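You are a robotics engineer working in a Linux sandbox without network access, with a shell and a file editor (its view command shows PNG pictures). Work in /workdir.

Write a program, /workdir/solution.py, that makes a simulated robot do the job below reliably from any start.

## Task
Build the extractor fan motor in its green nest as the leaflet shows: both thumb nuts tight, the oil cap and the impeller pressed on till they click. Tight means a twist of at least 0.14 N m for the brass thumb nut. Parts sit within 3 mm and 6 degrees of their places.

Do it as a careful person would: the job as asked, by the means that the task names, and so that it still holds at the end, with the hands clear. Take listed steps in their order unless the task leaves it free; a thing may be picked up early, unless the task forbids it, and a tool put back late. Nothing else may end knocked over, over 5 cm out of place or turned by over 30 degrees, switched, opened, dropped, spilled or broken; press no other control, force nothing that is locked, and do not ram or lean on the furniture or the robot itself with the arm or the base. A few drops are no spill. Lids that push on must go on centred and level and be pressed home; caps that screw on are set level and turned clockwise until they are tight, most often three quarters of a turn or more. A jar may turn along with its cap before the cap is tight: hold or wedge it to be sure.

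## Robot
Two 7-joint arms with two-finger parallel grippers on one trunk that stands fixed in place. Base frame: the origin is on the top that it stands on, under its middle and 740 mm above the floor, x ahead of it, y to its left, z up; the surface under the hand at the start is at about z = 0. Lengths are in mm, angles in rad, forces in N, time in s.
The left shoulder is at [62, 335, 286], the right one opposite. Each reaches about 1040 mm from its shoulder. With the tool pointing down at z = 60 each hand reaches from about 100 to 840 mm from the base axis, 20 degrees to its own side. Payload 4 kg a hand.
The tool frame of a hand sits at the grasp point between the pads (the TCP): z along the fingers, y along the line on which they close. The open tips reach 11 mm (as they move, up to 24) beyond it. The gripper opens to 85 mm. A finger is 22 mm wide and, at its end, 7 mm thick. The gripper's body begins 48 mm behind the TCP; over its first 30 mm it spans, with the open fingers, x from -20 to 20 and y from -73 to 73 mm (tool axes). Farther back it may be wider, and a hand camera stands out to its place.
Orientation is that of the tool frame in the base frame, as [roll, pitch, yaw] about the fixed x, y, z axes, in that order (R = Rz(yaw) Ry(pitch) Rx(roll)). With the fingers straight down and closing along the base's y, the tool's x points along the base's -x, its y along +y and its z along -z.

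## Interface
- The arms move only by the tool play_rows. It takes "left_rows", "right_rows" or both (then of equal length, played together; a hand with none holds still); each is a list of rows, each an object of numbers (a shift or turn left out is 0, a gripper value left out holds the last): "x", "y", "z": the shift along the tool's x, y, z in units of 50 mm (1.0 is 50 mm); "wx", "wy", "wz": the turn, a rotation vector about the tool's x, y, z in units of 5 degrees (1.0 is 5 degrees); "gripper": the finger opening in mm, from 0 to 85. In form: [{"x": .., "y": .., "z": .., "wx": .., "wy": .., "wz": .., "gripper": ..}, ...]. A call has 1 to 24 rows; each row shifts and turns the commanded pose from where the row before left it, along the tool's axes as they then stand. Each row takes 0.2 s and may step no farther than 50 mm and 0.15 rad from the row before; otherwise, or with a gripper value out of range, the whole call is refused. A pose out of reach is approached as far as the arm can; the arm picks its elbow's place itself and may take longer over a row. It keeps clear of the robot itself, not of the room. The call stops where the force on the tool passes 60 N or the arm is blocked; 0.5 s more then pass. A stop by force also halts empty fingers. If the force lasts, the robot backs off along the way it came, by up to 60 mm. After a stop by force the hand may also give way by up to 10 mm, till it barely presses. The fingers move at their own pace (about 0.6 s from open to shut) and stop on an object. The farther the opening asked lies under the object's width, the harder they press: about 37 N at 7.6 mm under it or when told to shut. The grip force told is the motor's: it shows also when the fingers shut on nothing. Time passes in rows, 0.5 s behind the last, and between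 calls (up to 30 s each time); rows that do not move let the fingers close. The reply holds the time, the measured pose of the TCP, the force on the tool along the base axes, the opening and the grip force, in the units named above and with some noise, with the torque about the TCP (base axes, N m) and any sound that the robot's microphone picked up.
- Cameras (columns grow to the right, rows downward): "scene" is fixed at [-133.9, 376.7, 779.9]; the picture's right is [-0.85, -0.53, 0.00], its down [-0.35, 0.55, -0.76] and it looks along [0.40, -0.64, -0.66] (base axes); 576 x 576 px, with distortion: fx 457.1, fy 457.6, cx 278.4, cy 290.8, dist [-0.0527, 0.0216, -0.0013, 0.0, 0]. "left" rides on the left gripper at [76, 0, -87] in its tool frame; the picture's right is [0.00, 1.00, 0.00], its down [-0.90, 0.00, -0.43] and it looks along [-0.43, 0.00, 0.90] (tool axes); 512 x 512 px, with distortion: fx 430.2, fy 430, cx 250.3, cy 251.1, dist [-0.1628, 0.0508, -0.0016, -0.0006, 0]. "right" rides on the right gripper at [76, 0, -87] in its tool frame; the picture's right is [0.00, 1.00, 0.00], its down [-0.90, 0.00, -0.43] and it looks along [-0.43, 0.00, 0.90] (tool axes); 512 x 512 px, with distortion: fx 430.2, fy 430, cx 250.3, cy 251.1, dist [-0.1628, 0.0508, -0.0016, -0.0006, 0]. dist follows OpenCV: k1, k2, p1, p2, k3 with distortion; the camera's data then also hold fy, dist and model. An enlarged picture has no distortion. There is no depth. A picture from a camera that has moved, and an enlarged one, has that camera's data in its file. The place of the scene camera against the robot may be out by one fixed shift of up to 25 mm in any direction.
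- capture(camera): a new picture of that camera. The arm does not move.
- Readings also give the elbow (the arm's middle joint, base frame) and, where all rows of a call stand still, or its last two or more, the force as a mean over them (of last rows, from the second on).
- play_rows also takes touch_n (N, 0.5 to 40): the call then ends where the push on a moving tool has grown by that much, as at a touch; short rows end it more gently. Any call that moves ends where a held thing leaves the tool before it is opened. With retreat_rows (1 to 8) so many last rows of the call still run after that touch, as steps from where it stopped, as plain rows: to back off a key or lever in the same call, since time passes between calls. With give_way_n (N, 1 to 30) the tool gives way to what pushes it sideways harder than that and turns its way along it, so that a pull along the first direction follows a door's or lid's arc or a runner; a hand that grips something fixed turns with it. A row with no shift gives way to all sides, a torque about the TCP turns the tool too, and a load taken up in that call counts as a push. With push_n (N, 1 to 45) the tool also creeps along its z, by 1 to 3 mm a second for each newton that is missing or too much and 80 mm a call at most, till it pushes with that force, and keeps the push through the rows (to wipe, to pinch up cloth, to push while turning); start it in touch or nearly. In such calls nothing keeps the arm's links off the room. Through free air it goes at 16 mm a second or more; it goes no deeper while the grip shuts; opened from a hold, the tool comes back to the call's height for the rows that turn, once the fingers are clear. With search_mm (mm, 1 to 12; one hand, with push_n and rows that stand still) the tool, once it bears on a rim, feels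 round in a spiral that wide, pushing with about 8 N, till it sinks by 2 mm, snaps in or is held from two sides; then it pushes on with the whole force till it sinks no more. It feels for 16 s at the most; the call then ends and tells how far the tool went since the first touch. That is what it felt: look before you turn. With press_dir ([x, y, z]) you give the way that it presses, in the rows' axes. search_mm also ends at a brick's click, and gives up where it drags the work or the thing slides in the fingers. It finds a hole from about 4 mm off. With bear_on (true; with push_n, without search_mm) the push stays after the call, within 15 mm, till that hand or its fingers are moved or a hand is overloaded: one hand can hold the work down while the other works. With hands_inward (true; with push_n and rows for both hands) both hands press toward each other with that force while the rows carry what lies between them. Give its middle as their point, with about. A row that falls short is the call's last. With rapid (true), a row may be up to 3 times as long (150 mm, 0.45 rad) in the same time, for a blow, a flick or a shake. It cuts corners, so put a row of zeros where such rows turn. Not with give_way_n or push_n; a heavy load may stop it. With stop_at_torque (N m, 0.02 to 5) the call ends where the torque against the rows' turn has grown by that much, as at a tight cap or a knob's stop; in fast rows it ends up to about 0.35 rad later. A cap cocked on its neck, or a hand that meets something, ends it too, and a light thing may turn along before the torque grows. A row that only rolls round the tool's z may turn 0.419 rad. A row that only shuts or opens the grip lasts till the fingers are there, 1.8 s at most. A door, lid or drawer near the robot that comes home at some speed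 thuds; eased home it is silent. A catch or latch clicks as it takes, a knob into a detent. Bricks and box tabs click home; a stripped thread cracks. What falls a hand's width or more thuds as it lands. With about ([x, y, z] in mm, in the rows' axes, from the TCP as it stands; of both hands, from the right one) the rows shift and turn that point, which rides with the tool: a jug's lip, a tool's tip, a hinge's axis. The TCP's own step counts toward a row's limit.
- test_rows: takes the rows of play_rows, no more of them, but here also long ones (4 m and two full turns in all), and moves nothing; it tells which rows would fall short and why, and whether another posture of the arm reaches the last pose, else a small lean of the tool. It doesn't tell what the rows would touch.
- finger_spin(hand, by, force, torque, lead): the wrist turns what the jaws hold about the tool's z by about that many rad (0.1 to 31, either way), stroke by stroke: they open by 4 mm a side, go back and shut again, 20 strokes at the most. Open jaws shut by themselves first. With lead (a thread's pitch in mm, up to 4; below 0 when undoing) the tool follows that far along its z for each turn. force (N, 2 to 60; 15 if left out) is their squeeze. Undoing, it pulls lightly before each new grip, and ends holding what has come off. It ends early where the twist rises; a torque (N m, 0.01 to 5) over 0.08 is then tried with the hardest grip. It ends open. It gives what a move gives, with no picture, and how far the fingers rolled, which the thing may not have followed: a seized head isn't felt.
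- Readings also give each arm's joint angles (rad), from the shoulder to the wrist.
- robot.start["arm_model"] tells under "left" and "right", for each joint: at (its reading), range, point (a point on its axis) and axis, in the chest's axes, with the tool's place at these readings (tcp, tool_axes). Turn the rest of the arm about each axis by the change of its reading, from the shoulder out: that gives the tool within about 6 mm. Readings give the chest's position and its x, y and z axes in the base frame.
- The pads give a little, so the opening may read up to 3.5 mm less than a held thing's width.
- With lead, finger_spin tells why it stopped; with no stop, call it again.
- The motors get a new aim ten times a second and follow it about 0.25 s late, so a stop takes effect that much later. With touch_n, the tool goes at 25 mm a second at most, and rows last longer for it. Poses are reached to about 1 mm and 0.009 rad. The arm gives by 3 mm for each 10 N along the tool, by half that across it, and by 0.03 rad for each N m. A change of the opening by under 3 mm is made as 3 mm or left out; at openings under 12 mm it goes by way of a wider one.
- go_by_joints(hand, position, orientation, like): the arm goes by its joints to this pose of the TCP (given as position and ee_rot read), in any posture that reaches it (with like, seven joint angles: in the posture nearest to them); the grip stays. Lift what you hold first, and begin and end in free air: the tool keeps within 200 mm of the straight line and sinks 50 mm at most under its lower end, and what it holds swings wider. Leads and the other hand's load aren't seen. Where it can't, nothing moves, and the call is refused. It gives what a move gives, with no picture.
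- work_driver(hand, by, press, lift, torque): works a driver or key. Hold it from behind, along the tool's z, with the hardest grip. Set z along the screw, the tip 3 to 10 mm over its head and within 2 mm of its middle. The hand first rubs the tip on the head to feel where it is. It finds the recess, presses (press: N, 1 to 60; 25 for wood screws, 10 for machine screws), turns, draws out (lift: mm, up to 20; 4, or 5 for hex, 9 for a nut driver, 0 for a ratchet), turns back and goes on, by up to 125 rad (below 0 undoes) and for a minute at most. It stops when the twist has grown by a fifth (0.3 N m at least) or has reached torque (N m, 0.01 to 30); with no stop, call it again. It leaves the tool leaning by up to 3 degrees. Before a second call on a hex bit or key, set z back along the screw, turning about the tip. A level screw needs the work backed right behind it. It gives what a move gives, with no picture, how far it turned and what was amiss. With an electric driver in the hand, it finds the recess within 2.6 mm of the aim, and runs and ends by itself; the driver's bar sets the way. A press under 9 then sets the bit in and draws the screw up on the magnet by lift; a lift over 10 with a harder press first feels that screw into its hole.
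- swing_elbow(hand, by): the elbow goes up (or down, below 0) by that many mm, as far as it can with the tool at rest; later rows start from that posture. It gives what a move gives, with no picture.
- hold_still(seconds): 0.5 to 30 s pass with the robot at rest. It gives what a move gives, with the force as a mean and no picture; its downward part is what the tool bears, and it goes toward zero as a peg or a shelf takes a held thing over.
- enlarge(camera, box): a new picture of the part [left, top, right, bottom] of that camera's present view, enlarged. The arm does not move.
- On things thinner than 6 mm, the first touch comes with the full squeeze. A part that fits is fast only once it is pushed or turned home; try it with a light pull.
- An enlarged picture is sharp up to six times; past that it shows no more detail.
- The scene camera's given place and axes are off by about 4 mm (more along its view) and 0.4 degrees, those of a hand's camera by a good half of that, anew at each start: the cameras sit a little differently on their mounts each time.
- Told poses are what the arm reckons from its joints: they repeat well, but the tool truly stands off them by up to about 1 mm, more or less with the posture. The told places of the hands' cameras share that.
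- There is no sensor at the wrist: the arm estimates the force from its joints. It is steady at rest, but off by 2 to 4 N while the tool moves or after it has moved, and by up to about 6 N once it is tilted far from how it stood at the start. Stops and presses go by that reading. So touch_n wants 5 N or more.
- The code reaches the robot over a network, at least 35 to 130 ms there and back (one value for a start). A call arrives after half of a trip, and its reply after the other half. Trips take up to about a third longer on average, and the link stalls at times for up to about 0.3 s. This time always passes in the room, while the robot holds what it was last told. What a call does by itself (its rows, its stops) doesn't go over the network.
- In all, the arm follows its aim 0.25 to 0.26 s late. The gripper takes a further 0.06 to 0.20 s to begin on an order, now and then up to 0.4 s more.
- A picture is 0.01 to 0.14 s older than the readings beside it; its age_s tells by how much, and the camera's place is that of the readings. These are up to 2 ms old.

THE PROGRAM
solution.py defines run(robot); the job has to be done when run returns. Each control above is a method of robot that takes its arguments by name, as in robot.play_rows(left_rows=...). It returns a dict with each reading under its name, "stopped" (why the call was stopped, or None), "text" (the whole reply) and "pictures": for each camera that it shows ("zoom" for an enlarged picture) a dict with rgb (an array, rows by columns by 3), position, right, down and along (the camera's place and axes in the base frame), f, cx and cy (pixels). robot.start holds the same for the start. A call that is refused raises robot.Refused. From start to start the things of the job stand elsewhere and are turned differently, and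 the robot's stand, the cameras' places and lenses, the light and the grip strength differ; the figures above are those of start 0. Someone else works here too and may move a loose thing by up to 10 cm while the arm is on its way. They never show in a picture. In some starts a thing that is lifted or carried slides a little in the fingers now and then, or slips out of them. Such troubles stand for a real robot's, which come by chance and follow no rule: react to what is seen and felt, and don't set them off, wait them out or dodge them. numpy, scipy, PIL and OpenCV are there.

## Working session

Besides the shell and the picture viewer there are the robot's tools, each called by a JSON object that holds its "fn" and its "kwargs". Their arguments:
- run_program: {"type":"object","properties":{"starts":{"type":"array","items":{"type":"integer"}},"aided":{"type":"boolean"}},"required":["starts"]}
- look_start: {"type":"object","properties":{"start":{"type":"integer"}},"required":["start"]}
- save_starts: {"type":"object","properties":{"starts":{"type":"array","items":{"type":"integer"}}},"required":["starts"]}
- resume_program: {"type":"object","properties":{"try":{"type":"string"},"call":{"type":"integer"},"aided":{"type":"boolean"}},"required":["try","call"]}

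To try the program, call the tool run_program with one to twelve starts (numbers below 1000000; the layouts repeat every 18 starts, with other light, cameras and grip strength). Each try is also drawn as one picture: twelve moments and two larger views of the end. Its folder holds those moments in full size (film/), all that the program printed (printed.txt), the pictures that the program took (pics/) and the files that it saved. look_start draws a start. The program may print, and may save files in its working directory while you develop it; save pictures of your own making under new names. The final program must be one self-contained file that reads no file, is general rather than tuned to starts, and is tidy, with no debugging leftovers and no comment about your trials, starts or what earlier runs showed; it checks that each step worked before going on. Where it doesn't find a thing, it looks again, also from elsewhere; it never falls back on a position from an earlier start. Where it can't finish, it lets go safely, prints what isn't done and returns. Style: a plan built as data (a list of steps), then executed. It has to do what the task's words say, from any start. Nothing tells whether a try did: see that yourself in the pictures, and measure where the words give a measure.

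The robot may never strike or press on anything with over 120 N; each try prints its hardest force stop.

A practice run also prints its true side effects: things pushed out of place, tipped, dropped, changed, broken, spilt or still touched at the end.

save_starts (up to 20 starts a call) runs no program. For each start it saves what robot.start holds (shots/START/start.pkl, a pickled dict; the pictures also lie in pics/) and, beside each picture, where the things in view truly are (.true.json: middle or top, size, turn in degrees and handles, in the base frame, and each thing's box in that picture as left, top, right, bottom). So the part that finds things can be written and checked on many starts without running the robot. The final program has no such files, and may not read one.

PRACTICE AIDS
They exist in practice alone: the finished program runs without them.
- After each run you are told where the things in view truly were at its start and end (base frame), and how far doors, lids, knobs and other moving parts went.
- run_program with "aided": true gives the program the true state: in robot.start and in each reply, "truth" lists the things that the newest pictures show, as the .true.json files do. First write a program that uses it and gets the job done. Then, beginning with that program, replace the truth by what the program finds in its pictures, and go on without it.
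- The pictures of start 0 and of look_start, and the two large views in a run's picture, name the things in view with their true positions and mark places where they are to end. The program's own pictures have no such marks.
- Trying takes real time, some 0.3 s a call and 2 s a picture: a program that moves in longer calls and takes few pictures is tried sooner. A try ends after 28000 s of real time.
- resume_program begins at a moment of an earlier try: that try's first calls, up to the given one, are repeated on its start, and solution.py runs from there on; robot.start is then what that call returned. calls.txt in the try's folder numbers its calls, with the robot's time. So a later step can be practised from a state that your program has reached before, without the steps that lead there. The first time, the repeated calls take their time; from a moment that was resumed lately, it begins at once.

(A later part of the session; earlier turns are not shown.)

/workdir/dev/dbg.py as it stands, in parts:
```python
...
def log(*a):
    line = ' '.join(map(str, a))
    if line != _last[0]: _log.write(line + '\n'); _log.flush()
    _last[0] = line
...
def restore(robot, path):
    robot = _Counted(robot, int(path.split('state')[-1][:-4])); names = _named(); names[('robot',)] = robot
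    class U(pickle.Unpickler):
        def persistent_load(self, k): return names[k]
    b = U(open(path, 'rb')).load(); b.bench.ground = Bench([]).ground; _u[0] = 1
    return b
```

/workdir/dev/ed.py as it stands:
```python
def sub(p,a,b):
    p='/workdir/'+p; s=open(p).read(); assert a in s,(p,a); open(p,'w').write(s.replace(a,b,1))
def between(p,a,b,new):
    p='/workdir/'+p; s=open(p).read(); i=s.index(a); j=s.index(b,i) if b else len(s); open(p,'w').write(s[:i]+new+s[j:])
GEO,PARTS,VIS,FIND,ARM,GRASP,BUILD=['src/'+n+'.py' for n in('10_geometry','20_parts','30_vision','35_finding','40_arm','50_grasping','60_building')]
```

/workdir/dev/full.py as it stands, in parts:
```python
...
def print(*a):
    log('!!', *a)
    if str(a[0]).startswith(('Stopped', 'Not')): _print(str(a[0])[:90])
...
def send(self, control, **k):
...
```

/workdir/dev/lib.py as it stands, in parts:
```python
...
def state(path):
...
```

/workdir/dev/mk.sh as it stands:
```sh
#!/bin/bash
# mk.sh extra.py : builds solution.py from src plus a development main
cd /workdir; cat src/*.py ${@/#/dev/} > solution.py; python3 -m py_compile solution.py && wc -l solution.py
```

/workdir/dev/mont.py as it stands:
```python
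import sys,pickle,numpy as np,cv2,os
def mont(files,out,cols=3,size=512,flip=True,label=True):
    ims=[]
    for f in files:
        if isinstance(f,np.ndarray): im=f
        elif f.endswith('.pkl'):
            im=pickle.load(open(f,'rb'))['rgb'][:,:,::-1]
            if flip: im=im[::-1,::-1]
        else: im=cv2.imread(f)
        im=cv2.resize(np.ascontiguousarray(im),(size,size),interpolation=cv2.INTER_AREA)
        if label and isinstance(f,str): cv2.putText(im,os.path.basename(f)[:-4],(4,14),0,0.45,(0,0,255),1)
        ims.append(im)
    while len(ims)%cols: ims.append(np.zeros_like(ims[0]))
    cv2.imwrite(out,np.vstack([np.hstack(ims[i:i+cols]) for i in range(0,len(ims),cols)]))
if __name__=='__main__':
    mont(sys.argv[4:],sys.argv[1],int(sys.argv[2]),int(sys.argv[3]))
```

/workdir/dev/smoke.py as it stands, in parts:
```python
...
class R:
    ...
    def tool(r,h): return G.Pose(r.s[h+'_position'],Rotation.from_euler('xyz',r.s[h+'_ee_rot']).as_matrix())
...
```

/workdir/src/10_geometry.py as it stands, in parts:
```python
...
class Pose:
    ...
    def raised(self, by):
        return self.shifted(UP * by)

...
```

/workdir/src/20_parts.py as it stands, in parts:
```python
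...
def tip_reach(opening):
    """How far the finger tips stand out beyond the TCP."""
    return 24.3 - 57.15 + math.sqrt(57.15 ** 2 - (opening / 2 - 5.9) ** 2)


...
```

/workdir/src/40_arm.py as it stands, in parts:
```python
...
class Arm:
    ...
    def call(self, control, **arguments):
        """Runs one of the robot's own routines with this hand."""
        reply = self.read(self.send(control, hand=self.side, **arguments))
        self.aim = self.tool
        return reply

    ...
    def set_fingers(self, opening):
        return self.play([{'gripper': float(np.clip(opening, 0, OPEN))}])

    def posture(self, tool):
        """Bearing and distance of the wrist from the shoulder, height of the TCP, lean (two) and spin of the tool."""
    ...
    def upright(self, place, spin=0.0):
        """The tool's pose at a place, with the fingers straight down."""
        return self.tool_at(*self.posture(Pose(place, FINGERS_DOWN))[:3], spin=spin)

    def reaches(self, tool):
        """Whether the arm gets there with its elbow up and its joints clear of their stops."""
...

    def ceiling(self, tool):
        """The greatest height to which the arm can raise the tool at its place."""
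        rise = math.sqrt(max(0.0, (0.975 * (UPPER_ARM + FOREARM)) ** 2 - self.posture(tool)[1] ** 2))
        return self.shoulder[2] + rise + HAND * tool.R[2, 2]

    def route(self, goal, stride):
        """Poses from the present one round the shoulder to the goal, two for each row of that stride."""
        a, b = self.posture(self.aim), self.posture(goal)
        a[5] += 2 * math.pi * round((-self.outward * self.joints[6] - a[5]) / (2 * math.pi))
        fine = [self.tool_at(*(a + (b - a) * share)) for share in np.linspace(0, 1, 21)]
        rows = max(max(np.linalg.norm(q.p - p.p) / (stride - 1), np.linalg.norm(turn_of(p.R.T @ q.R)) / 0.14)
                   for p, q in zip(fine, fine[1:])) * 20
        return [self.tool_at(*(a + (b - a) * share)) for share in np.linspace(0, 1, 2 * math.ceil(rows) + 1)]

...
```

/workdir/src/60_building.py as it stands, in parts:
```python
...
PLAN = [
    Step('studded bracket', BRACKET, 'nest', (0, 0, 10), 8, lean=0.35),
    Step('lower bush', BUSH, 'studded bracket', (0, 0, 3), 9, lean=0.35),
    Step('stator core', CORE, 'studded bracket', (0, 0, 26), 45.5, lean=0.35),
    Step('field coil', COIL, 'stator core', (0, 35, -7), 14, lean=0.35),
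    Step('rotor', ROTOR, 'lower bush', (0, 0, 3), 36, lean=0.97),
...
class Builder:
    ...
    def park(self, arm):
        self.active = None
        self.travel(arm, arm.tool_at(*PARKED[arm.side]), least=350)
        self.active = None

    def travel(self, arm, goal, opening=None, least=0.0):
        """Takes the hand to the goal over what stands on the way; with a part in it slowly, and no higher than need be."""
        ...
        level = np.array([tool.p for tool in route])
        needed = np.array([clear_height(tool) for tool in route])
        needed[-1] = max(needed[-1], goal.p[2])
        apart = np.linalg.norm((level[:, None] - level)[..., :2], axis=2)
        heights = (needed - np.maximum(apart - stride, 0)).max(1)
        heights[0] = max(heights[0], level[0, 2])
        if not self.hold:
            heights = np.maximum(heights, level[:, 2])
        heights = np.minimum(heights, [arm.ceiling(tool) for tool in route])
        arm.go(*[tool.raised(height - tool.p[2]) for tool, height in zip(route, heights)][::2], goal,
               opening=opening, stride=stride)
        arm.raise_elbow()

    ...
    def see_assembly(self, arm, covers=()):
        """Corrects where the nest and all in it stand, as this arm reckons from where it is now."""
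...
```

```bash
cd /workdir && for s in 105 107; do echo == $s; awk '/checkpoint.* field coil/{p=1} /checkpoint.* rotor/{p=0} p' runs/034_start$s/log.txt | awk '/see_held/{n++; if(n>2) next} !/see_held/{n=0} {print}' | cut -c1-150; done; grep -h 'see_held field coil' runs/034_start10[0-4]/log.txt | awk '{print $6}' | tr '\n' ' '
```

```text
== 105
#### checkpoint 130 field coil
pick field coil at [404.  22.  18.] tilt 0 right lean 0 w 40.1 open 52.1 [241s]
  fit111 see_closely field coil score 0.56 moved [-0.77 -1.21  0.01] turned [ 0.02 -0.01 -0.18] at [405.1   15.16   0.54]
  fit112 see_closely field coil score 0.55 moved [0.01 0.   0.  ] turned [ 0.12 -0.02  0.02] at [405.12  15.2    0.53]
insert field coil [254s]
  fit113 see_held field coil score 0.51 moved [-1.15  1.98 -0.34] turned [-0.63  0.69  0.37] at [ 357.78 -154.42   68.01]
  fit114 see_assembly nest+3 score 0.61 moved [ 2.    2.92 -0.57] turned [0.09 0.09 0.01] at [ 325.07 -152.83    0.39]
  fit115 see_assembly studded bracket+2 score 0.66 moved [ 0.05 -0.06  0.02] turned [-0.02  0.    0.05] at [ 325.7  -153.03   10.48]
  fit116 see_held field coil score 0.50 moved [ 0.29 -0.02  0.48] turned [-0.05 -0.47  0.01] at [ 360.94 -153.67   52.37]
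  fit117 see_held field coil score 0.49 moved [ 0.28 -0.02  0.48] turned [-0.04 -0.53  0.01] at [ 360.95 -153.67   52.36]
  fit137 see_assembly nest+3 score 0.62 moved [ 0.4  -0.01  0.  ] turned [-0.    0.06 -0.01] at [ 325.46 -152.84    0.41]
  fit138 see_assembly studded bracket+2 score 0.62 moved [-0.   -0.03  0.02] turned [-0.01 -0.04 -0.02] at [ 326.11 -153.06   10.51]
!! field coil: the right arm fell short of its aim
#### checkpoint 153 recover field coil
   hand at [ 361.  -156.3   85.3]
recover field coil [272s]
  fit139 see_held field coil score 0.46 moved [-0.45  0.27 -0.43] turned [0.68 2.12 0.07] at [ 360.47 -154.37  143.44]
  fit140 see_held field coil score 0.47 moved [-0.48  0.28 -0.46] turned [0.69 2.52 0.06] at [ 360.32 -154.36  143.45]
lay_down  [277s]
  fit160 see_held field coil score 0.51 moved [ 0.36 -0.13 -0.1 ] turned [ 0.92  0.51 -0.44] at [397.03  -3.89  29.29]
   truth {('field coil', 366.0, -156.0, 160.0, 1), ('field coil', 402.0, -2.0, 46.0, 1)}
pick field coil at [400.   0.  17.] tilt 0 right lean 0 w 40.1 open 52.1 [284s]
  fit161 see_closely field coil score 0.58 moved [0.2  0.5  0.71] turned [ 0.04 -0.01  0.13] at [395.94  -3.78   0.41]
  fit162 see_closely field coil score 0.58 moved [0.01 0.03 0.02] turned [ 0.23 -0.14 -0.01] at [395.99  -3.68   0.41]
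insert field coil [290s]
  fit163 see_held field coil score 0.51 moved [-1.56  1.97 -0.04] turned [-0.51  0.32  0.4 ] at [ 359.44 -151.15   67.48]
  fit164 see_assembly nest+3 score 0.56 moved [-1.31  0.08  0.19] turned [ 0.02 -0.09 -0.39] at [ 324.18 -152.67    0.58]
  fit165 see_assembly studded bracket+2 score 0.62 moved [-0.1   0.23  0.01] turned [-0.03  0.04 -0.55] at [ 324.69 -152.69   10.69]
  fit166 see_held field coil score 0.49 moved [0.28 0.06 0.48] turned [-0.27  0.2   0.01] at [ 359.21 -153.81   52.7 ]
  fit167 see_held field coil score 0.49 moved [0.28 0.06 0.48] turned [-0.27  0.19  0.02] at [ 359.21 -153.81   52.69]
  fit187 see_assembly nest+3 score 0.60 moved [ 0.29  0.16 -0.03] turned [-0.04 -0.06 -0.02] at [ 324.49 -152.52    0.53]
  fit188 see_assembly studded bracket+2 score 0.63 moved [-0.15 -0.1   0.  ] turned [-0.01  0.04  0.01] at [ 324.8  -152.63   10.65]
   hover [0.39 0.11 2.38]
  t=247.4 row 9 (right hand): the force on the tool changed by as much as was asked
   gap [ 0.3  -0.39  0.28] [-0.6, 0.8, 1.5]
confirm field coil [306s]
  fit189 see_assembly nest+3 score 0.65 moved [-0.3   0.21 -0.32] turned [-0.1   0.02  0.26] at [ 324.18 -152.39    0.21]
  fit190 see_assembly studded bracket+2 score 0.66 moved [0.03 0.05 0.03] turned [-0.01 -0.15 -0.17] at [ 324.62 -152.44   10.36]
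  fit191 confirm field coil score 0.56 moved [ 0.11 -0.44  0.73] turned [ 0.19 -0.21 -0.44] at [ 359.89 -153.71   30.13]
   confirm field coil 0.56 [0.34 0.18 0.71] [ 0.21  0.19 -0.48]
  fit192 confirm field coil score 0.53 moved [-0.33 -0.07  0.01] turned [ 0.02 -0.02 -0.01] at [ 359.57 -153.77   29.43]
== 107
#### checkpoint 100 field coil
pick field coil at [298.  12.  16.] tilt 0 right lean 0 w 40.1 open 52.1 [155s]
  fit054 see_closely field coil score 0.56 moved [-0.82 -0.32  1.5 ] turned [ 0.06 -0.06  0.25] at [294.54   5.91   0.35]
  fit055 see_closely field coil score 0.56 moved [0.03 0.01 0.05] turned [ 0.34 -0.36  0.04] at [294.69   6.03   0.35]
insert field coil [162s]
  fit056 see_held field coil score 0.48 moved [-0.46  1.29  0.04] turned [-0.6  -0.4   0.23] at [ 413.2  -204.08   67.78]
  fit057 see_held field coil score 0.48 moved [-0.45  1.28  0.04] turned [-0.66 -0.42  0.26] at [ 413.21 -204.11   67.78]
  fit077 see_assembly nest+3 score 0.59 moved [-0.11  1.78 -0.44] turned [ 0.13  0.03 -0.09] at [ 377.42 -203.17   -0.  ]
  fit078 see_assembly studded bracket+2 score 0.59 moved [-0.02 -0.08  0.04] turned [-0.02 -0.1   0.08] at [ 377.94 -202.86   10.1 ]
  fit079 see_held field coil score 0.46 moved [ 0.3  -0.21  0.54] turned [ 0.1  -0.09 -0.04] at [ 413.82 -202.75   52.23]
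  fit080 see_held field coil score 0.46 moved [ 0.3  -0.21  0.53] turned [ 0.07 -0.07 -0.05] at [ 413.82 -202.76   52.23]
  fit100 see_assembly nest+3 score 0.56 moved [-0.02 -0.29  0.04] turned [-0.    0.05  0.08] at [ 377.38 -203.48    0.05]
  fit101 see_assembly studded bracket+2 score 0.55 moved [0.17 0.01 0.05] turned [-0.03 -0.11 -0.09] at [ 378.15 -203.18   10.19]
!! field coil: the right arm fell short of its aim
#### checkpoint 118 recover field coil
   hand at [ 415.1 -204.4   97.7]
recover field coil [179s]
  fit102 see_held field coil score 0.47 moved [-0.61  0.29  0.04] turned [ 0.94  1.24 -0.23] at [ 413.7  -201.81  143.42]
  fit103 see_held field coil score 0.47 moved [-0.61  0.3   0.03] turned [ 0.98  1.37 -0.26] at [ 413.66 -201.79  143.42]
lay_down  [186s]
  fit123 see_held field coil score 0.51 moved [ 0.86 -0.36 -0.52] turned [ 0.12  0.16 -0.  ] at [456.8  -65.07  29.24]
   truth {('field coil', 460.0, -63.0, 46.0, 1), ('field coil', 418.0, -204.0, 160.0, 1)}
pick field coil at [460. -60.  17.] tilt 0 right lean 0 w 40.1 open 52.1 [194s]
  fit124 see_closely field coil score 0.57 moved [0.85 0.8  0.93] turned [ 0.07 -0.09  0.03] at [456.6  -63.46   0.62]
  fit125 see_closely field coil score 0.58 moved [0.05 0.03 0.02] turned [ 0.35 -0.47  0.02] at [456.79 -63.32   0.58]
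insert field coil [199s]
  fit126 see_held field coil score 0.47 moved [-0.76  1.37 -0.8 ] turned [ 0.04 -0.25  0.04] at [ 411.98 -202.04   66.85]
  fit127 see_held field coil score 0.47 moved [-0.75  1.36 -0.79] turned [-0.04 -0.2   0.08] at [ 411.98 -202.08   66.87]
  fit147 see_assembly nest+3 score 0.55 moved [-1.27  0.01  0.25] turned [ 0.07 -0.18 -0.  ] at [ 376.17 -203.45    0.25]
  fit148 see_assembly studded bracket+2 score 0.57 moved [-0.23 -0.04 -0.  ] turned [-0.03  0.05 -0.11] at [ 376.65 -203.22   10.4 ]
  fit149 see_held field coil score 0.44 moved [ 0.   -0.08  0.15] turned [ 0.06 -0.02 -0.11] at [ 410.59 -203.24   52.5 ]
  fit150 see_held field coil score 0.43 moved [ 0.   -0.08  0.17] turned [ 0.08 -0.06 -0.12] at [ 410.6  -203.24   52.52]
  fit170 see_assembly nest+3 score 0.57 moved [ 0.02 -0.08 -0.17] turned [-0.05  0.04  0.04] at [ 376.17 -203.55    0.09]
  fit171 see_assembly studded bracket+2 score 0.59 moved [-0.24 -0.    0.01] turned [-0.03 -0.03 -0.05] at [ 376.44 -203.33   10.24]
   hover [-0.69 -0.13  2.69]
  t=182.8 row 9 (right hand): the force on the tool changed by as much as was asked
   gap [-0.49  0.46 -0.31] [0.6, 0.3, 0.9]
confirm field coil [219s]
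  fit172 see_assembly nest+3 score 0.57 moved [0.44 0.03 0.08] turned [-0.01 -0.17  0.08] at [ 376.66 -203.53    0.13]
  fit173 see_assembly studded bracket+2 score 0.53 moved [-0.16 -0.06  0.01] turned [-0.04  0.07  0.15] at [ 376.69 -203.39   10.3 ]
  fit174 confirm field coil score 0.57 moved [-0.14 -0.05  0.17] turned [-0.14 -0.6  -0.54] at [ 411.92 -203.2    29.64]
   confirm field coil 0.57 [0.03 0.04 0.11] [ 0.6  -0.14 -0.23]
  fit175 confirm field coil score 0.56 moved [-0.26  0.06  0.  ] turned [-0.01 -0.04 -0.07] at [ 411.68 -203.14   29.52]
0.64 0.63 0.47 0.46 0.46 0.39 0.26 0.36 0.35 0.25 0.23 0.33 0.36 0.31 0.28 0.24 0.27 0.24 0.23 0.29 0.27 0.28 0.29 0.43 0.42 0.39 0.37 0.31 0.36 0.30 0.27 0.28 0.33 0.40 0.36 0.26 0.24 0.25 0.29 0.24 0.28 0.26 0.30 0.31 0.48 0.47 0.37 0.38 0.36 0.36 0.34 0.32 0.30 0.38 0.34 0.37 0.29 0.23 0.27 0.23 0.27 0.31 0.24 0.32 0.28 0.49 0.49 0.38 0.40 0.30 0.34 0.34 0.31 0.27 0.43 0.37 0.38 0.25 0.27 0.26 0.29 0.19 0.26 0.28 0.22 0.25 0.47 0.47 0.34 0.41 0.28 0.36 0.31 0.27 0.29 0.38 0.41 0.31 0.28 0.22 0.27 0.25 0.23 0.26 0.32 0.29 0.29 0.47 0.46 0.45 0.41 0.31 0.39 0.36 0.35 0.32 0.41 0.43 0.43 0.31 0.26 0.24 0.28 0.23 0.33 0.29 0.29 0.28 0.47 0.47 0.45 0.40 0.34 0.33 0.28 0.31 0.27 0.33 0.42 0.40 0.31 0.25 0.23 0.20 0.21 0.26 0.26 0.25 0.26 0.47 0.47 0.35 0.36 0.31 0.36 0.34 0.28 0.28 0.34 0.35 0.37 0.29 0.24 0.23 0.24 0.23 0.28 0.27 0.26 0.28 
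```

```bash
cd /workdir && sed -n 146,155p runs/034_start105/calls.txt; sed -n 110,120p runs/034_start107/calls.txt; cat dev/lib.py | head -80; grep -E 'fit1(1[6-9]|2[0-5]) ' runs/034_start105/log.txt | cut -c1-150
```

```text
146 208.6 s play_rows
147 208.7 s enlarge
148 209.7 s enlarge
149 209.9 s enlarge
150 210.8 s play_rows
151 211.5 s play_rows
152 212.3 s play_rows
153 213.1 s play_rows
154 214.2 s hold_still
155 216.9 s play_rows
110 141.4 s enlarge
111 142.9 s play_rows
112 142.9 s enlarge
113 143.9 s enlarge
114 144.1 s enlarge
115 144.9 s play_rows
116 145.6 s play_rows
117 146.4 s play_rows
118 147.2 s play_rows
119 148.2 s hold_still
120 150.8 s play_rows
import sys,pickle,json,glob,time,os
for _f in sorted(glob.glob('/workdir/src/*.py')): exec(compile(open(_f).read(),_f,'exec'))
from mont import mont
np.set_printoptions(precision=2,suppress=True,linewidth=200)
def load(f): return pickle.load(open(f,'rb'))
def over(view,bodies,covers=(),z=1,col=(255,0,255),im=None):
    if im is None: im=cv2.resize(np.ascontiguousarray(view.rgb[:,:,::-1]),None,fx=z,fy=z,interpolation=cv2.INTER_CUBIC)
    pts,_=view.visible(bodies,covers)
    for u in (view.project(pts)+.5)*z-.5:
        i,j=int(round(u[0])),int(round(u[1])); im[j:j+1+(z>1),i:i+1+(z>1)]=col
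    return im
def pic(path):
    d=json.load(open(path.replace('.png','.json'))); d={k:(np.array(v) if isinstance(v,list) else v) for k,v in d.items()}
    d['rgb']=cv2.imread(path)[:,:,::-1].copy(); return d
CAM0=Pose([76,0,-87],np.array([[0,1,0],[-0.9022,0,-0.4313],[-0.4313,0,0.9022]]).T)
def bright(im,g=.6): return (255*(im/255.)**g).astype(np.uint8)
def kept(f):
    d=load(f); v=View(dict(rgb=d['rgb'],position=d['p'],right=d['R'][:,0],down=d['R'][:,1],along=d['R'][:,2],f=d['f'],cx=d['c'][0],cy=d['c'][1]))
    if 'tool' in d: v.tool=Pose(*d['tool']); v.covers=[(fingers_shape(round(d['w'],1)),v.tool)]
    v.more=d; return v
NAMES={'studded bracket':BRACKET,'bronze bush':BUSH,'stator core':CORE,'field coil':COIL,'small cage rotor':ROTOR,'shaft spacer':SPACER,'bridge bracket':BRIDGE,'felt oil ring':FELT,'brass thumb nut':NUT,'oil cap':CAP,'impeller':IMPELLER,'rotor block':BLOCK}
def truth(s):
    out=[]
    for f in glob.glob(f'/workdir/shots/{s%18}/pics/*.true.json'):
        for t in json.load(open(f))['things']:
            if t['name'] in NAMES and not any(np.linalg.norm(np.subtract(t['centre'],c))<3 for _,c in out): out.append((NAMES[t['name']],np.array(t['centre'])))
    b={0:(470,-105),1:(470,-105),8:(470,-105),9:(470,-105),15:(470,-105),5:(520,-355),10:(470,-505),11:(470,-305)}.get(s%18,(520,-255) if s%18 in(6,7,13,16) else (520,-155))
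    return out+[(NEST,np.array([b[0]-144+12.5,b[1]-51,17]))]
def survey(s):
    d=sorted(glob.glob(f'/workdir/runs/*_start{s}/sv0.pkl'))[-1][:-7]
    return [kept(f) for f in sorted(glob.glob(d+'sv*.pkl'))]
def draw_bench(B):
    im=np.where(cv2.morphologyEx((~B.open).astype(np.uint8),cv2.MORPH_OPEN,np.ones((3,3),np.uint8))[...,None]==0,220,90).astype(np.uint8).repeat(3,2); im=cv2.resize(im,None,fx=3,fy=3,interpolation=cv2.INTER_NEAREST)
    for t in B.things:
        c=((t.cloud[:,:2]-B.ORIGIN)/B.CELL*3+1).astype(int); im[c[:,0],c[:,1]]=(0,0,255) if t.pose.tilt<.2 else (255,0,0)
    return np.ascontiguousarray(im[::-1,::-1][90:780,350:1250])
def compare(B,s):
    T=truth(s); out=[]
    for t in B.things:
        d=min([np.linalg.norm((t.middle-c)[:2]) for k,c in T if k is t.kind]+[999])
        if 6<d<300 or t.pose.tilt>.2: out.append(f'ODD {t.kind.name} {t.middle.round()} tilt {t.pose.tilt:.2f} d={d:.0f}')
    return out+[f'missing {k.name}' for k in KINDS if B.missing(k)]
class Mock:
    def __init__(s,n): s.start=load(f'/workdir/shots/{n%18}/start.pkl')
def builder(s,views=None):
    b=Builder(Mock(s)); f=f'/workdir/tmp/bench{s}.pkl'
    if views is None and os.path.exists(f):
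        d=load(f); K={k.name:k for k in KINDS}; B=b.bench
        B.open,B.heaps,B.used=d['open'],d['heaps'],d['used']
        for n,p,R in d['things']:
            t=Thing(K[n],Pose(p,R))
            if K[n] is NEST: B.nest=t
            else: B.loose.append(t)
    else:
        B=b.bench; B.update(views or survey(s))
        pickle.dump(dict(open=B.open,heaps=B.heaps,used=B.used,things=[(t.kind.name,t.pose.p,t.pose.R) for t in B.things]),open(f,'wb'))
    b.placed['nest']=b.bench.nest
    return b
def truth_full(s):
    out=[]
    for f in glob.glob(f'/workdir/shots/{s%18}/pics/*.true.json'):
        for t in json.load(open(f))['things']:
            if t['name'] in NAMES and not any(np.linalg.norm(np.subtract(t['centre'],o['centre']))<3 for o in out): out.append(t)
    return out
def true_builder(s):
    b=Builder(Mock(s)); B=b.bench
    for o in truth_full(s):
        k=NAMES[o['name']]; rest=k.resting(SIDE if o['tilt']>45 else 0); P=standing(0,0,0,math.radians(o['yaw']))@rest
        P=P.shifted([*(np.array(o['centre'])-P(k.shape.middle))[:2],0]); B.loose.append(Thing(k,P))
    c=[c for k,c in truth(s) if k is NEST][0]
    B.nest=Thing(NEST,standing(c[0]-12.5,c[1],0,-math.pi/2)); b.placed['nest']=B.nest
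    B.used=np.array([t.middle[:2] for t in B.things])
    g=B.ground; B.open=(g[...,0]>-20)&(g[...,0]<c[0]+225)&(g[...,1]<160)&(abs(g[...,1]-(c[1]-250))>8)
    unknown=(~B.open).astype(np.uint8); depth=cv2.distanceTransform(unknown,cv2.DIST_L2,5)*B.CELL
    tops=(g+np.clip(1.6*depth,22,290)[...,None]*UP)[::2,::2]; B.heaps=tops[(depth[::2,::2]>0)&(depth[::2,::2]<220)]
    return b
def dry_run(b,verbose=True):
    out=[]
    def pick(thing,hold):
        b.bench.loose.remove(thing); b.hold=hold; out.append(f'{hold.arm.side[0]}{math.degrees(hold.lean):.0f}'+('' if hold.grip is hold.kind.grips[0] else '*'))
  fit116 see_held field coil score 0.50 moved [ 0.29 -0.02  0.48] turned [-0.05 -0.47  0.01] at [ 360.94 -153.67   52.37]
  fit117 see_held field coil score 0.49 moved [ 0.28 -0.02  0.48] turned [-0.04 -0.53  0.01] at [ 360.95 -153.67   52.36]
  fit118 see_held field coil score 0.42 moved [-2.06 -0.71 -0.45] turned [0.23 0.16 0.1 ] at [ 358.4  -154.28   47.51]
  fit119 see_held field coil score 0.40 moved [-2.58 -1.03  2.92] turned [-0.71 -0.9   0.72] at [ 358.2  -154.95   46.76]
  fit120 see_held field coil score 0.31 moved [-4.27 -1.5   3.35] turned [-0.29  0.02  0.22] at [ 356.24 -155.25   43.29]
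  fit121 see_held field coil score 0.34 moved [ 0.32  0.07 -0.91] turned [ 0.76 -0.9  -0.2 ] at [ 356.74 -153.26   51.23]
  fit122 see_held field coil score 0.40 moved [-1.59 -0.5   0.98] turned [ 0.78 -2.1  -1.06] at [ 355.18 -153.7    48.96]
  fit123 see_held field coil score 0.37 moved [-3.9  -1.1   2.23] turned [ 0.03 -0.68 -0.96] at [ 352.46 -154.52   46.4 ]
  fit124 see_held field coil score 0.35 moved [-4.79 -1.34  2.98] turned [ 1.37 -1.24 -1.41] at [ 351.74 -154.32   43.08]
  fit125 see_held field coil score 0.43 moved [-0.5  -0.03 -1.36] turned [0.26 3.44 0.26] at [ 363.28 -153.68   51.13]
```

```bash
cd /workdir && sed -n 258,270p runs/034_start105/calls.txt; cat > dev/x.py <<'E'
from lib import *
b=state('/workdir/runs/034_start105/state262.pkl')
arm=b.arms[1]; print(arm.tool.p, arm.joints, arm.posture(arm.tool), b.active.side)
class Stop(Exception): pass
def go(*poses,**k):
    for p in poses: print(p.p, arm.posture(p), arm.reaches(p))
    raise Stop
arm.go=go
try: b.park(arm)
except Stop: pass
b=state('/workdir/runs/034_start105/state263.pkl')
arm=b.arms[1]; print(arm.tool.p, arm.joints, arm.posture(arm.tool)); print(b.arms[0].tool.p, b.arms[0].joints)
E
cd dev && python3 x.py
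```

```text
258 349.9 s play_rows
259 351.7 s play_rows
260 351.8 s enlarge
261 352.1 s enlarge
262 352.4 s enlarge
263 355.6 s play_rows
264 356.7 s hold_still
265 357.7 s play_rows
266 358.5 s play_rows
267 363.9 s play_rows
268 367.4 s play_rows
269 368.9 s swing_elbow
270 368.9 s enlarge
[ 325.9 -157.4  157.5] [1.105, 0.956, 0.105, 0.859, -0.079, 1.639, 0.04] [ -1.07 649.42 157.5   -0.     0.31   0.  ] left
[ 325.76 -157.36  294.5 ] [ -1.07 649.32 294.5   -0.     0.31   0.  ] False
[ 343.8  -121.29  347.25] [ -1.01 620.8  347.25  -0.     0.29   0.  ] False
[358.45 -84.96 350.  ] [ -0.94 592.27 350.    -0.     0.26   0.  ] False
[369.77 -48.66 350.  ] [ -0.88 563.75 350.    -0.     0.24   0.  ] True
[377.81 -12.64 350.  ] [ -0.82 535.23 350.    -0.     0.22   0.  ] True
[382.66  22.84 350.  ] [ -0.76 506.71 350.    -0.     0.2    0.  ] True
[384.42  57.52 350.  ] [ -0.7  478.18 350.    -0.     0.18   0.  ] True
[383.2   91.16 350.  ] [ -0.63 449.66 350.    -0.     0.15   0.  ] True
[379.15 123.55 350.  ] [ -0.57 421.14 350.    -0.     0.13   0.  ] True
[372.41 154.46 350.  ] [ -0.51 392.61 350.    -0.     0.11   0.  ] True
[363.16 183.68 350.  ] [ -0.45 364.09 350.    -0.     0.09   0.  ] True
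[351.58 211.05 354.41] [ -0.39 335.57 354.41  -0.     0.07   0.  ] True
[337.85 236.38 383.02] [ -0.32 307.05 383.02  -0.     0.04   0.  ] True
[322.19 259.52 390.  ] [ -0.26 278.52 390.    -0.     0.02   0.  ] True
[304.82 280.33 390.  ] [ -0.2 250.  390.    0.    0.    0. ] True
[304.82 280.33 390.  ] [ -0.2 250.  390.    0.    0.    0. ] True
[ 331.1 -151.8  306. ] [1.082, 0.906, 0.131, 0.482, -0.105, 2.046, 0.035] [ -1.05 640.84 306.    -0.01   0.29  -0.  ]
[ 195.  -596.7  350. ] [0.023, -0.103, 1.038, 1.77, 0.091, 1.428, -0.101]
```

```bash
cd /workdir && cat dev/ed.py && cat > dev/x.py <<'E'
from ed import *
sub(BUILD, "(0, 35, -7), 14, lean=0.35)", "(0, 35, -7), 23, lean=0.35)")
between(ARM, "    def ceiling(self, tool):", "    def route(", '''    def raised_to(self, tool, height):
        """The tool at that height, or as near under it as the arm reaches."""
        poses = (tool.raised(z - tool.p[2]) for z in np.arange(height, 80, -10))
        return next(filter(self.reaches, poses), tool.raised(height - tool.p[2]))

''')
sub(BUILD, '''        heights = np.minimum(heights, [arm.ceiling(tool) for tool in route])
        arm.go(*[tool.raised(height - tool.p[2]) for tool, height in zip(route, heights)][::2], goal,
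               opening=opening, stride=stride)
''', '''        arm.go(*map(arm.raised_to, route[::2], heights[::2]), goal, opening=opening, stride=stride)
''')
E
cd dev && python3 x.py; grep -n "ceiling" ../src/*.py *.py | head; grep checkpoint ../runs/034_start112/log.txt
```

```text
def sub(p,a,b):
    p='/workdir/'+p; s=open(p).read(); assert a in s,(p,a); open(p,'w').write(s.replace(a,b,1))
def between(p,a,b,new):
    p='/workdir/'+p; s=open(p).read(); i=s.index(a); j=s.index(b,i) if b else len(s); open(p,'w').write(s[:i]+new+s[j:])
GEO,PARTS,VIS,FIND,ARM,GRASP,BUILD=['src/'+n+'.py' for n in('10_geometry','20_parts','30_vision','35_finding','40_arm','50_grasping','60_building')]
x.py:3:between(ARM, "    def ceiling(self, tool):", "    def route(", '''    def raised_to(self, tool, height):
x.py:9:sub(BUILD, '''        heights = np.minimum(heights, [arm.ceiling(tool) for tool in route])
#### checkpoint 32 studded bracket
#### checkpoint 56 lower bush
#### checkpoint 82 stator core
#### checkpoint 106 field coil
#### checkpoint 134 rotor
#### checkpoint 159 spacer
#### checkpoint 194 bridge bracket
#### checkpoint 220 first thumb nut
#### checkpoint 263 second thumb nut
#### checkpoint 322 upper bush
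#### checkpoint 347 felt ring
#### checkpoint 371 oil cap
#### checkpoint 397 impeller
```

```bash
cd /workdir && cat > dev/x.py <<'E'
from ed import *
sub(ARM, "np.arange(height, 80, -10))", "np.arange(height, tool.p[2], -10))")
sub(ARM, "The tool at that height, or as near under it as the arm reaches.", "The tool at that height or, where the arm does not reach so high, as far up as it does.")
E
cd dev && python3 x.py; cat > e10.py <<'E'

def run(robot):
    b = restore(robot, '/workdir/runs/034_start112/state322.pkl')
    arm = b.arms[0]
    def yaws():
        r = arm.send('enlarge', camera='right', box=[0, 0, 512, 512])
        return [(t['centre'], t['yaw']) for t in r['truth'] if 'nut' in t['name']]
    for step, tests in ((PLAN[7], [(1.0, .1), (1.0, .14), (1.0, .17), (1.0, .2), (1.0, .24), (1.0, .28), (1.0, .32)]),
                        (PLAN[8], [(-.6, .09), (-.6, .12), (-.6, .14), (-.6, .16), (-.6, .18), (-.6, .21), (-.6, .25)])):
        seat = b.seat(step)
        top = arm.upright([*seat.p[:2], seat.p[2] + 10.5 + tip_reach(20)], 0)
        b.travel(arm, top.raised(50), 28)
        b.see_assembly(arm); seat = b.seat(step)
        top = arm.upright([*seat.p[:2], seat.p[2] + 10.5 + tip_reach(20)], 0)
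        log(step.name, seat.p, yaws())
        for by, torque in tests:
            arm.set_fingers(28)
            arm.go(top.raised(30), top, stride=12.0)
            r = arm.call('finger_spin', by=by, force=15.0, torque=torque)
            arm.set_fingers(28)
            arm.go(top.raised(50), stride=12.0)
            log(by, torque, r['stopped'], [l for l in r['text'].splitlines() if 'roll' in l], yaws())
E
./mk.sh dbg.py e10.py
```

```text
2136 solution.py
```

{"fn": "resume_program", "kwargs": {"try": "034_start112", "call": 322, "aided": true}}

```text
start 112: the program ran to its end; ended at 801 s after 93 calls; force stops 0; side effects: none; picture: runs/035_start112/film.png
truly, at the start (base frame, mm): studded bracket middle [176.0, -299.0, 36.0], turned -156.0 degrees; bronze bush middle [482.0, -21.0, 9.0], turned 23.0 degrees; stator core middle [288.0, -29.0, 8.0], turned -89.0 degrees; field coil middle [367.0, -66.0, 17.0], turned 111.0 degrees; small cage rotor middle [557.0, -214.0, 48.0], turned 93.0 degrees; shaft spacer middle [251.0, -342.0, 5.0], turned -25.0 degrees; bridge bracket middle [366.0, -287.0, 14.0], turned 170.0 degrees; bronze bush middle [288.0, -213.0, 9.0], turned 102.0 degrees; felt oil ring middle [468.0, -185.0, 4.0], turned -24.0 degrees; brass thumb nut middle [228.0, -393.0, 10.0], turned 129.0 degrees; brass thumb nut middle [533.0, -267.0, 10.0], turned -124.0 degrees; oil cap middle [314.0, -360.0, 10.0], turned 88.0 degrees; impeller middle [501.0, -355.0, 12.0], turned -176.0 degrees; yellow duster middle [521.0, -778.0, 21.0], its own corners [[612.0, -693.0, 1.0], [528.0, -757.0, 2.0], [584.0, -899.0, 1.0], [413.0, -735.0, 1.0]], 25% lying open; domed wire guard middle [405.0, 177.0, 30.0], turned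 -90.0 degrees; rotor block middle [520.0, -155.0, 10.0], turned -90.0 degrees
truly, at the end (base frame, mm): studded bracket middle [375.0, -205.0, 46.0], turned -90.0 degrees; bronze bush middle [482.0, -21.0, 9.0], turned 23.0 degrees; stator core middle [387.0, -204.0, 44.0], turned -89.0 degrees; field coil middle [416.0, -203.0, 46.0], turned -89.0 degrees; small cage rotor middle [375.0, -204.0, 64.0], turned 94.0 degrees; shaft spacer middle [375.0, -205.0, 60.0], turned -8.0 degrees; bridge bracket middle [375.0, -205.0, 65.0], turned -89.0 degrees; felt oil ring middle [468.0, -185.0, 4.0], turned -24.0 degrees; brass thumb nut middle [375.0, -173.0, 81.0], turned 52.0 degrees; brass thumb nut middle [375.0, -237.0, 81.0], turned -107.0 degrees; oil cap middle [314.0, -360.0, 10.0], turned 88.0 degrees; impeller middle [501.0, -355.0, 12.0], turned -176.0 degrees; rotor block middle [520.0, -155.0, 10.0], turned -90.0 degrees; extractor motor leaflet middle [713.0, -178.0, 133.0], turned -91.0 degrees; centre cap middle [250.0, 120.0, 10.0], turned -90.0 degrees; domed wire guard middle [405.0, 177.0, 30.0], turned -90.0 degrees
```

```bash
cd /workdir && grep -v '^  fit' runs/035_start112/log.txt | cut -c1-260
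```

```text
first thumb nut [ 377.44 -234.76   71.61] [([375.0, -173.0, 81.0], -164.0), ([375.0, -237.0, 81.0], -89.0)]
  t=593.6 t the wrist rose to the torque asked for
1.0 0.1 the twist at the wrist rose to the torque asked for ['fingers rolled: 0.035'] [([374.0, -173.0, 81.0], -165.0), ([375.0, -237.0, 81.0], -83.0)]
  t=611.6 t the wrist rose to the torque asked for
1.0 0.14 the twist at the wrist rose to the torque asked for ['fingers rolled: 0.035'] [([374.0, -173.0, 81.0], -165.0), ([375.0, -237.0, 81.0], -84.0)]
  t=629.4 t the wrist rose to the torque asked for
1.0 0.17 the twist at the wrist rose to the torque asked for ['fingers rolled: 0.035'] [([374.0, -173.0, 81.0], -165.0), ([375.0, -237.0, 81.0], -88.0)]
  t=648.3 t the wrist rose to the torque asked for
1.0 0.2 the twist at the wrist rose to the torque asked for ['fingers rolled: 0.297'] [([374.0, -173.0, 81.0], -164.0), ([375.0, -237.0, 81.0], -95.0)]
  t=667.2 t the wrist rose to the torque asked for
1.0 0.24 the twist at the wrist rose to the torque asked for ['fingers rolled: 0.367'] [([375.0, -173.0, 81.0], -165.0), ([375.0, -237.0, 81.0], -103.0)]
  t=686.1 t the wrist rose to the torque asked for
1.0 0.28 the twist at the wrist rose to the torque asked for ['fingers rolled: 0.506'] [([375.0, -173.0, 81.0], -166.0), ([375.0, -237.0, 81.0], -107.0)]
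1.0 0.32 None ['fingers rolled: 0.995'] [([375.0, -173.0, 81.0], -166.0), ([374.0, -237.0, 81.0], -108.0)]
second thumb nut [ 376.11 -170.67   71.79] [([375.0, -173.0, 81.0], -166.0), ([374.0, -237.0, 81.0], -108.0)]
  t=727.3 t the wrist rose to the torque asked for
-0.6 0.09 the twist at the wrist rose to the torque asked for ['fingers rolled: -0.035'] [([375.0, -173.0, 81.0], -156.0), ([375.0, -237.0, 81.0], -107.0)]
-0.6 0.12 None ['fingers rolled: -0.593'] [([375.0, -173.0, 81.0], -121.0), ([375.0, -237.0, 81.0], -107.0)]
-0.6 0.14 None ['fingers rolled: -0.593'] [([375.0, -173.0, 81.0], -87.0), ([375.0, -237.0, 81.0], -107.0)]
-0.6 0.16 None ['fingers rolled: -0.593'] [([375.0, -173.0, 81.0], -52.0), ([375.0, -237.0, 81.0], -108.0)]
-0.6 0.18 None ['fingers rolled: -0.593'] [([375.0, -173.0, 81.0], -18.0), ([375.0, -237.0, 81.0], -108.0)]
-0.6 0.21 None ['fingers rolled: -0.593'] [([375.0, -173.0, 81.0], 17.0), ([375.0, -237.0, 81.0], -108.0)]
-0.6 0.25 None ['fingers rolled: -0.593'] [([375.0, -173.0, 81.0], 52.0), ([375.0, -237.0, 81.0], -107.0)]
```

```bash
cd /workdir && N=$(grep 'checkpoint.* upper bush' runs/034_start115/log.txt | awk '{print $3}'); echo $N; cd dev; sed -i "s#034_start112/state322#034_start115/state$N#; s#(PLAN\[7\], .*#(PLAN[7], [(.7, .27), (.7, .27), (.7, .32), (.7, .38), (.7, .45), (.7, .55)]),#; s#(PLAN\[8\], .*#(PLAN[8], [(-1.5, .4), (2., .03), (2., .06), (2., .09), (2., .12), (2., .14), (2., .17), (2., .2), (2., .23), (2., .27), (-1.5, .4), (3., .2), (-1.5, .4), (3., .2), (-1.5, .4), (3., .25), (-1.5, .4), (3., .25)])):#" e10.py && ./mk.sh dbg.py e10.py
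```

```text
299
2136 solution.py
```

{"fn": "resume_program", "kwargs": {"try": "034_start115", "call": 299, "aided": true}}

```text
start 115: the program ran to its end; ended at 946 s after 156 calls; force stops 0; side effects: none; picture: runs/036_start115/film.png
truly, at the start (base frame, mm): studded bracket middle [247.0, -34.0, 36.0], turned -174.0 degrees; bronze bush middle [154.0, -278.0, 9.0], turned 55.0 degrees; stator core middle [342.0, -164.0, 8.0], turned 44.0 degrees; field coil middle [359.0, -73.0, 17.0], turned 4.0 degrees; small cage rotor middle [245.0, -121.0, 48.0], turned 62.0 degrees; shaft spacer middle [499.0, -303.0, 5.0], turned 114.0 degrees; bridge bracket middle [239.0, -442.0, 14.0], turned 102.0 degrees; bronze bush middle [193.0, -218.0, 9.0], turned -35.0 degrees; felt oil ring middle [462.0, -158.0, 4.0], turned -58.0 degrees; brass thumb nut middle [547.0, -315.0, 10.0], turned -12.0 degrees; brass thumb nut middle [302.0, -292.0, 10.0], turned -37.0 degrees; oil cap middle [112.0, -452.0, 10.0], turned 178.0 degrees; impeller middle [451.0, -473.0, 12.0], turned 6.0 degrees; chrome trim ring middle [565.0, 60.0, 5.0], turned -90.0 degrees; domed wire guard middle [405.0, 77.0, 30.0], turned -90.0 degrees; small fan motor middle [561.0, 170.0, 60.0], turned -90.0 degrees
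truly, at the end (base frame, mm): studded bracket middle [375.0, -305.0, 46.0], turned -89.0 degrees; bronze bush middle [154.0, -278.0, 9.0], turned 55.0 degrees; stator core middle [388.0, -305.0, 44.0], turned -89.0 degrees; field coil middle [416.0, -304.0, 46.0], turned -89.0 degrees; small cage rotor middle [375.0, -304.0, 64.0], turned 17.0 degrees; shaft spacer middle [375.0, -304.0, 60.0], turned 38.0 degrees; bridge bracket middle [375.0, -305.0, 65.0], turned 91.0 degrees; felt oil ring middle [462.0, -158.0, 4.0], turned -58.0 degrees; brass thumb nut middle [375.0, -337.0, 81.0], turned -76.0 degrees; brass thumb nut middle [375.0, -273.0, 81.0], turned -26.0 degrees; oil cap middle [112.0, -452.0, 10.0], turned 178.0 degrees; impeller middle [451.0, -473.0, 12.0], turned 6.0 degrees; rotor block middle [520.0, -255.0, 10.0], turned -90.0 degrees; extractor motor leaflet middle [709.0, -305.0, 133.0], turned -90.0 degrees; domed wire guard middle [405.0, 77.0, 30.0], turned -90.0 degrees; steel clamp disc middle [250.0, 365.0, 6.0], turned -90.0 degrees
```

```bash
cd /workdir && grep -v '^  fit' runs/036_start115/log.txt | grep -v 't the wrist rose to the torque asked for$' | sed 's/the twist at the wrist rose to the torque asked for/ROSE/' | cut -c1-260
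```

```text
first thumb nut [ 376.82 -335.7    71.87] [([375.0, -337.0, 81.0], -56.0), ([375.0, -273.0, 81.0], -8.0)]
0.7 0.27 ROSE ['fingers rolled: 0.035'] [([375.0, -337.0, 81.0], -68.0), ([375.0, -273.0, 81.0], -7.0)]
0.7 0.27 ROSE ['fingers rolled: 0.157'] [([375.0, -336.0, 81.0], -71.0), ([375.0, -272.0, 81.0], -7.0)]
0.7 0.32 ROSE ['fingers rolled: 0.157'] [([375.0, -336.0, 81.0], -74.0), ([375.0, -272.0, 81.0], -8.0)]
0.7 0.38 None ['fingers rolled: 0.698'] [([375.0, -336.0, 81.0], -75.0), ([375.0, -272.0, 81.0], -8.0)]
0.7 0.45 None ['fingers rolled: 0.698'] [([375.0, -337.0, 81.0], -76.0), ([375.0, -273.0, 81.0], -8.0)]
0.7 0.55 None ['fingers rolled: 0.698'] [([375.0, -337.0, 81.0], -77.0), ([375.0, -273.0, 81.0], -8.0)]
second thumb nut [ 375.62 -270.64   70.89] [([375.0, -337.0, 81.0], -77.0), ([375.0, -273.0, 81.0], -8.0)]
-1.5 0.4 None ['fingers rolled: -1.501'] [([375.0, -337.0, 81.0], -76.0), ([375.0, -273.0, 81.0], 67.0)]
2.0 0.03 ROSE ['fingers rolled: 0.314'] [([375.0, -336.0, 81.0], -76.0), ([375.0, -272.0, 81.0], 50.0)]
2.0 0.06 ROSE ['fingers rolled: 0.035'] [([375.0, -336.0, 81.0], -76.0), ([375.0, -272.0, 81.0], 30.0)]
2.0 0.09 ROSE ['fingers rolled: 0.035'] [([375.0, -336.0, 81.0], -77.0), ([375.0, -272.0, 81.0], 19.0)]
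2.0 0.12 ROSE ['fingers rolled: 0.035'] [([375.0, -336.0, 81.0], -76.0), ([375.0, -272.0, 81.0], 6.0)]
2.0 0.14 ROSE ['fingers rolled: 0.035'] [([375.0, -336.0, 81.0], -76.0), ([375.0, -272.0, 81.0], 4.0)]
2.0 0.17 ROSE ['fingers rolled: 0.035'] [([375.0, -336.0, 81.0], -76.0), ([375.0, -272.0, 81.0], 0.0)]
2.0 0.2 ROSE ['fingers rolled: 0.035'] [([375.0, -336.0, 81.0], -76.0), ([375.0, -272.0, 81.0], -4.0)]
2.0 0.23 ROSE ['fingers rolled: 0.297'] [([375.0, -336.0, 81.0], -76.0), ([375.0, -272.0, 81.0], -10.0)]
2.0 0.27 ROSE ['fingers rolled: 0.384'] [([375.0, -337.0, 81.0], -76.0), ([375.0, -273.0, 81.0], -17.0)]
-1.5 0.4 None ['fingers rolled: -1.501'] [([375.0, -336.0, 81.0], -76.0), ([375.0, -272.0, 81.0], 65.0)]
3.0 0.2 ROSE ['fingers rolled: 1.606'] [([375.0, -337.0, 81.0], -77.0), ([375.0, -273.0, 81.0], -25.0)]
-1.5 0.4 None ['fingers rolled: -1.501'] [([375.0, -336.0, 81.0], -76.0), ([375.0, -272.0, 81.0], 61.0)]
3.0 0.2 ROSE ['fingers rolled: 1.606'] [([375.0, -337.0, 81.0], -76.0), ([375.0, -273.0, 81.0], -25.0)]
-1.5 0.4 None ['fingers rolled: -1.501'] [([375.0, -336.0, 81.0], -76.0), ([375.0, -272.0, 81.0], 61.0)]
3.0 0.25 ROSE ['fingers rolled: 1.606'] [([375.0, -336.0, 81.0], -77.0), ([375.0, -272.0, 81.0], -25.0)]
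-1.5 0.4 None ['fingers rolled: -1.501'] [([375.0, -337.0, 81.0], -76.0), ([375.0, -273.0, 81.0], 60.0)]
3.0 0.25 ROSE ['fingers rolled: 2.164'] [([375.0, -337.0, 81.0], -76.0), ([375.0, -273.0, 81.0], -26.0)]
```

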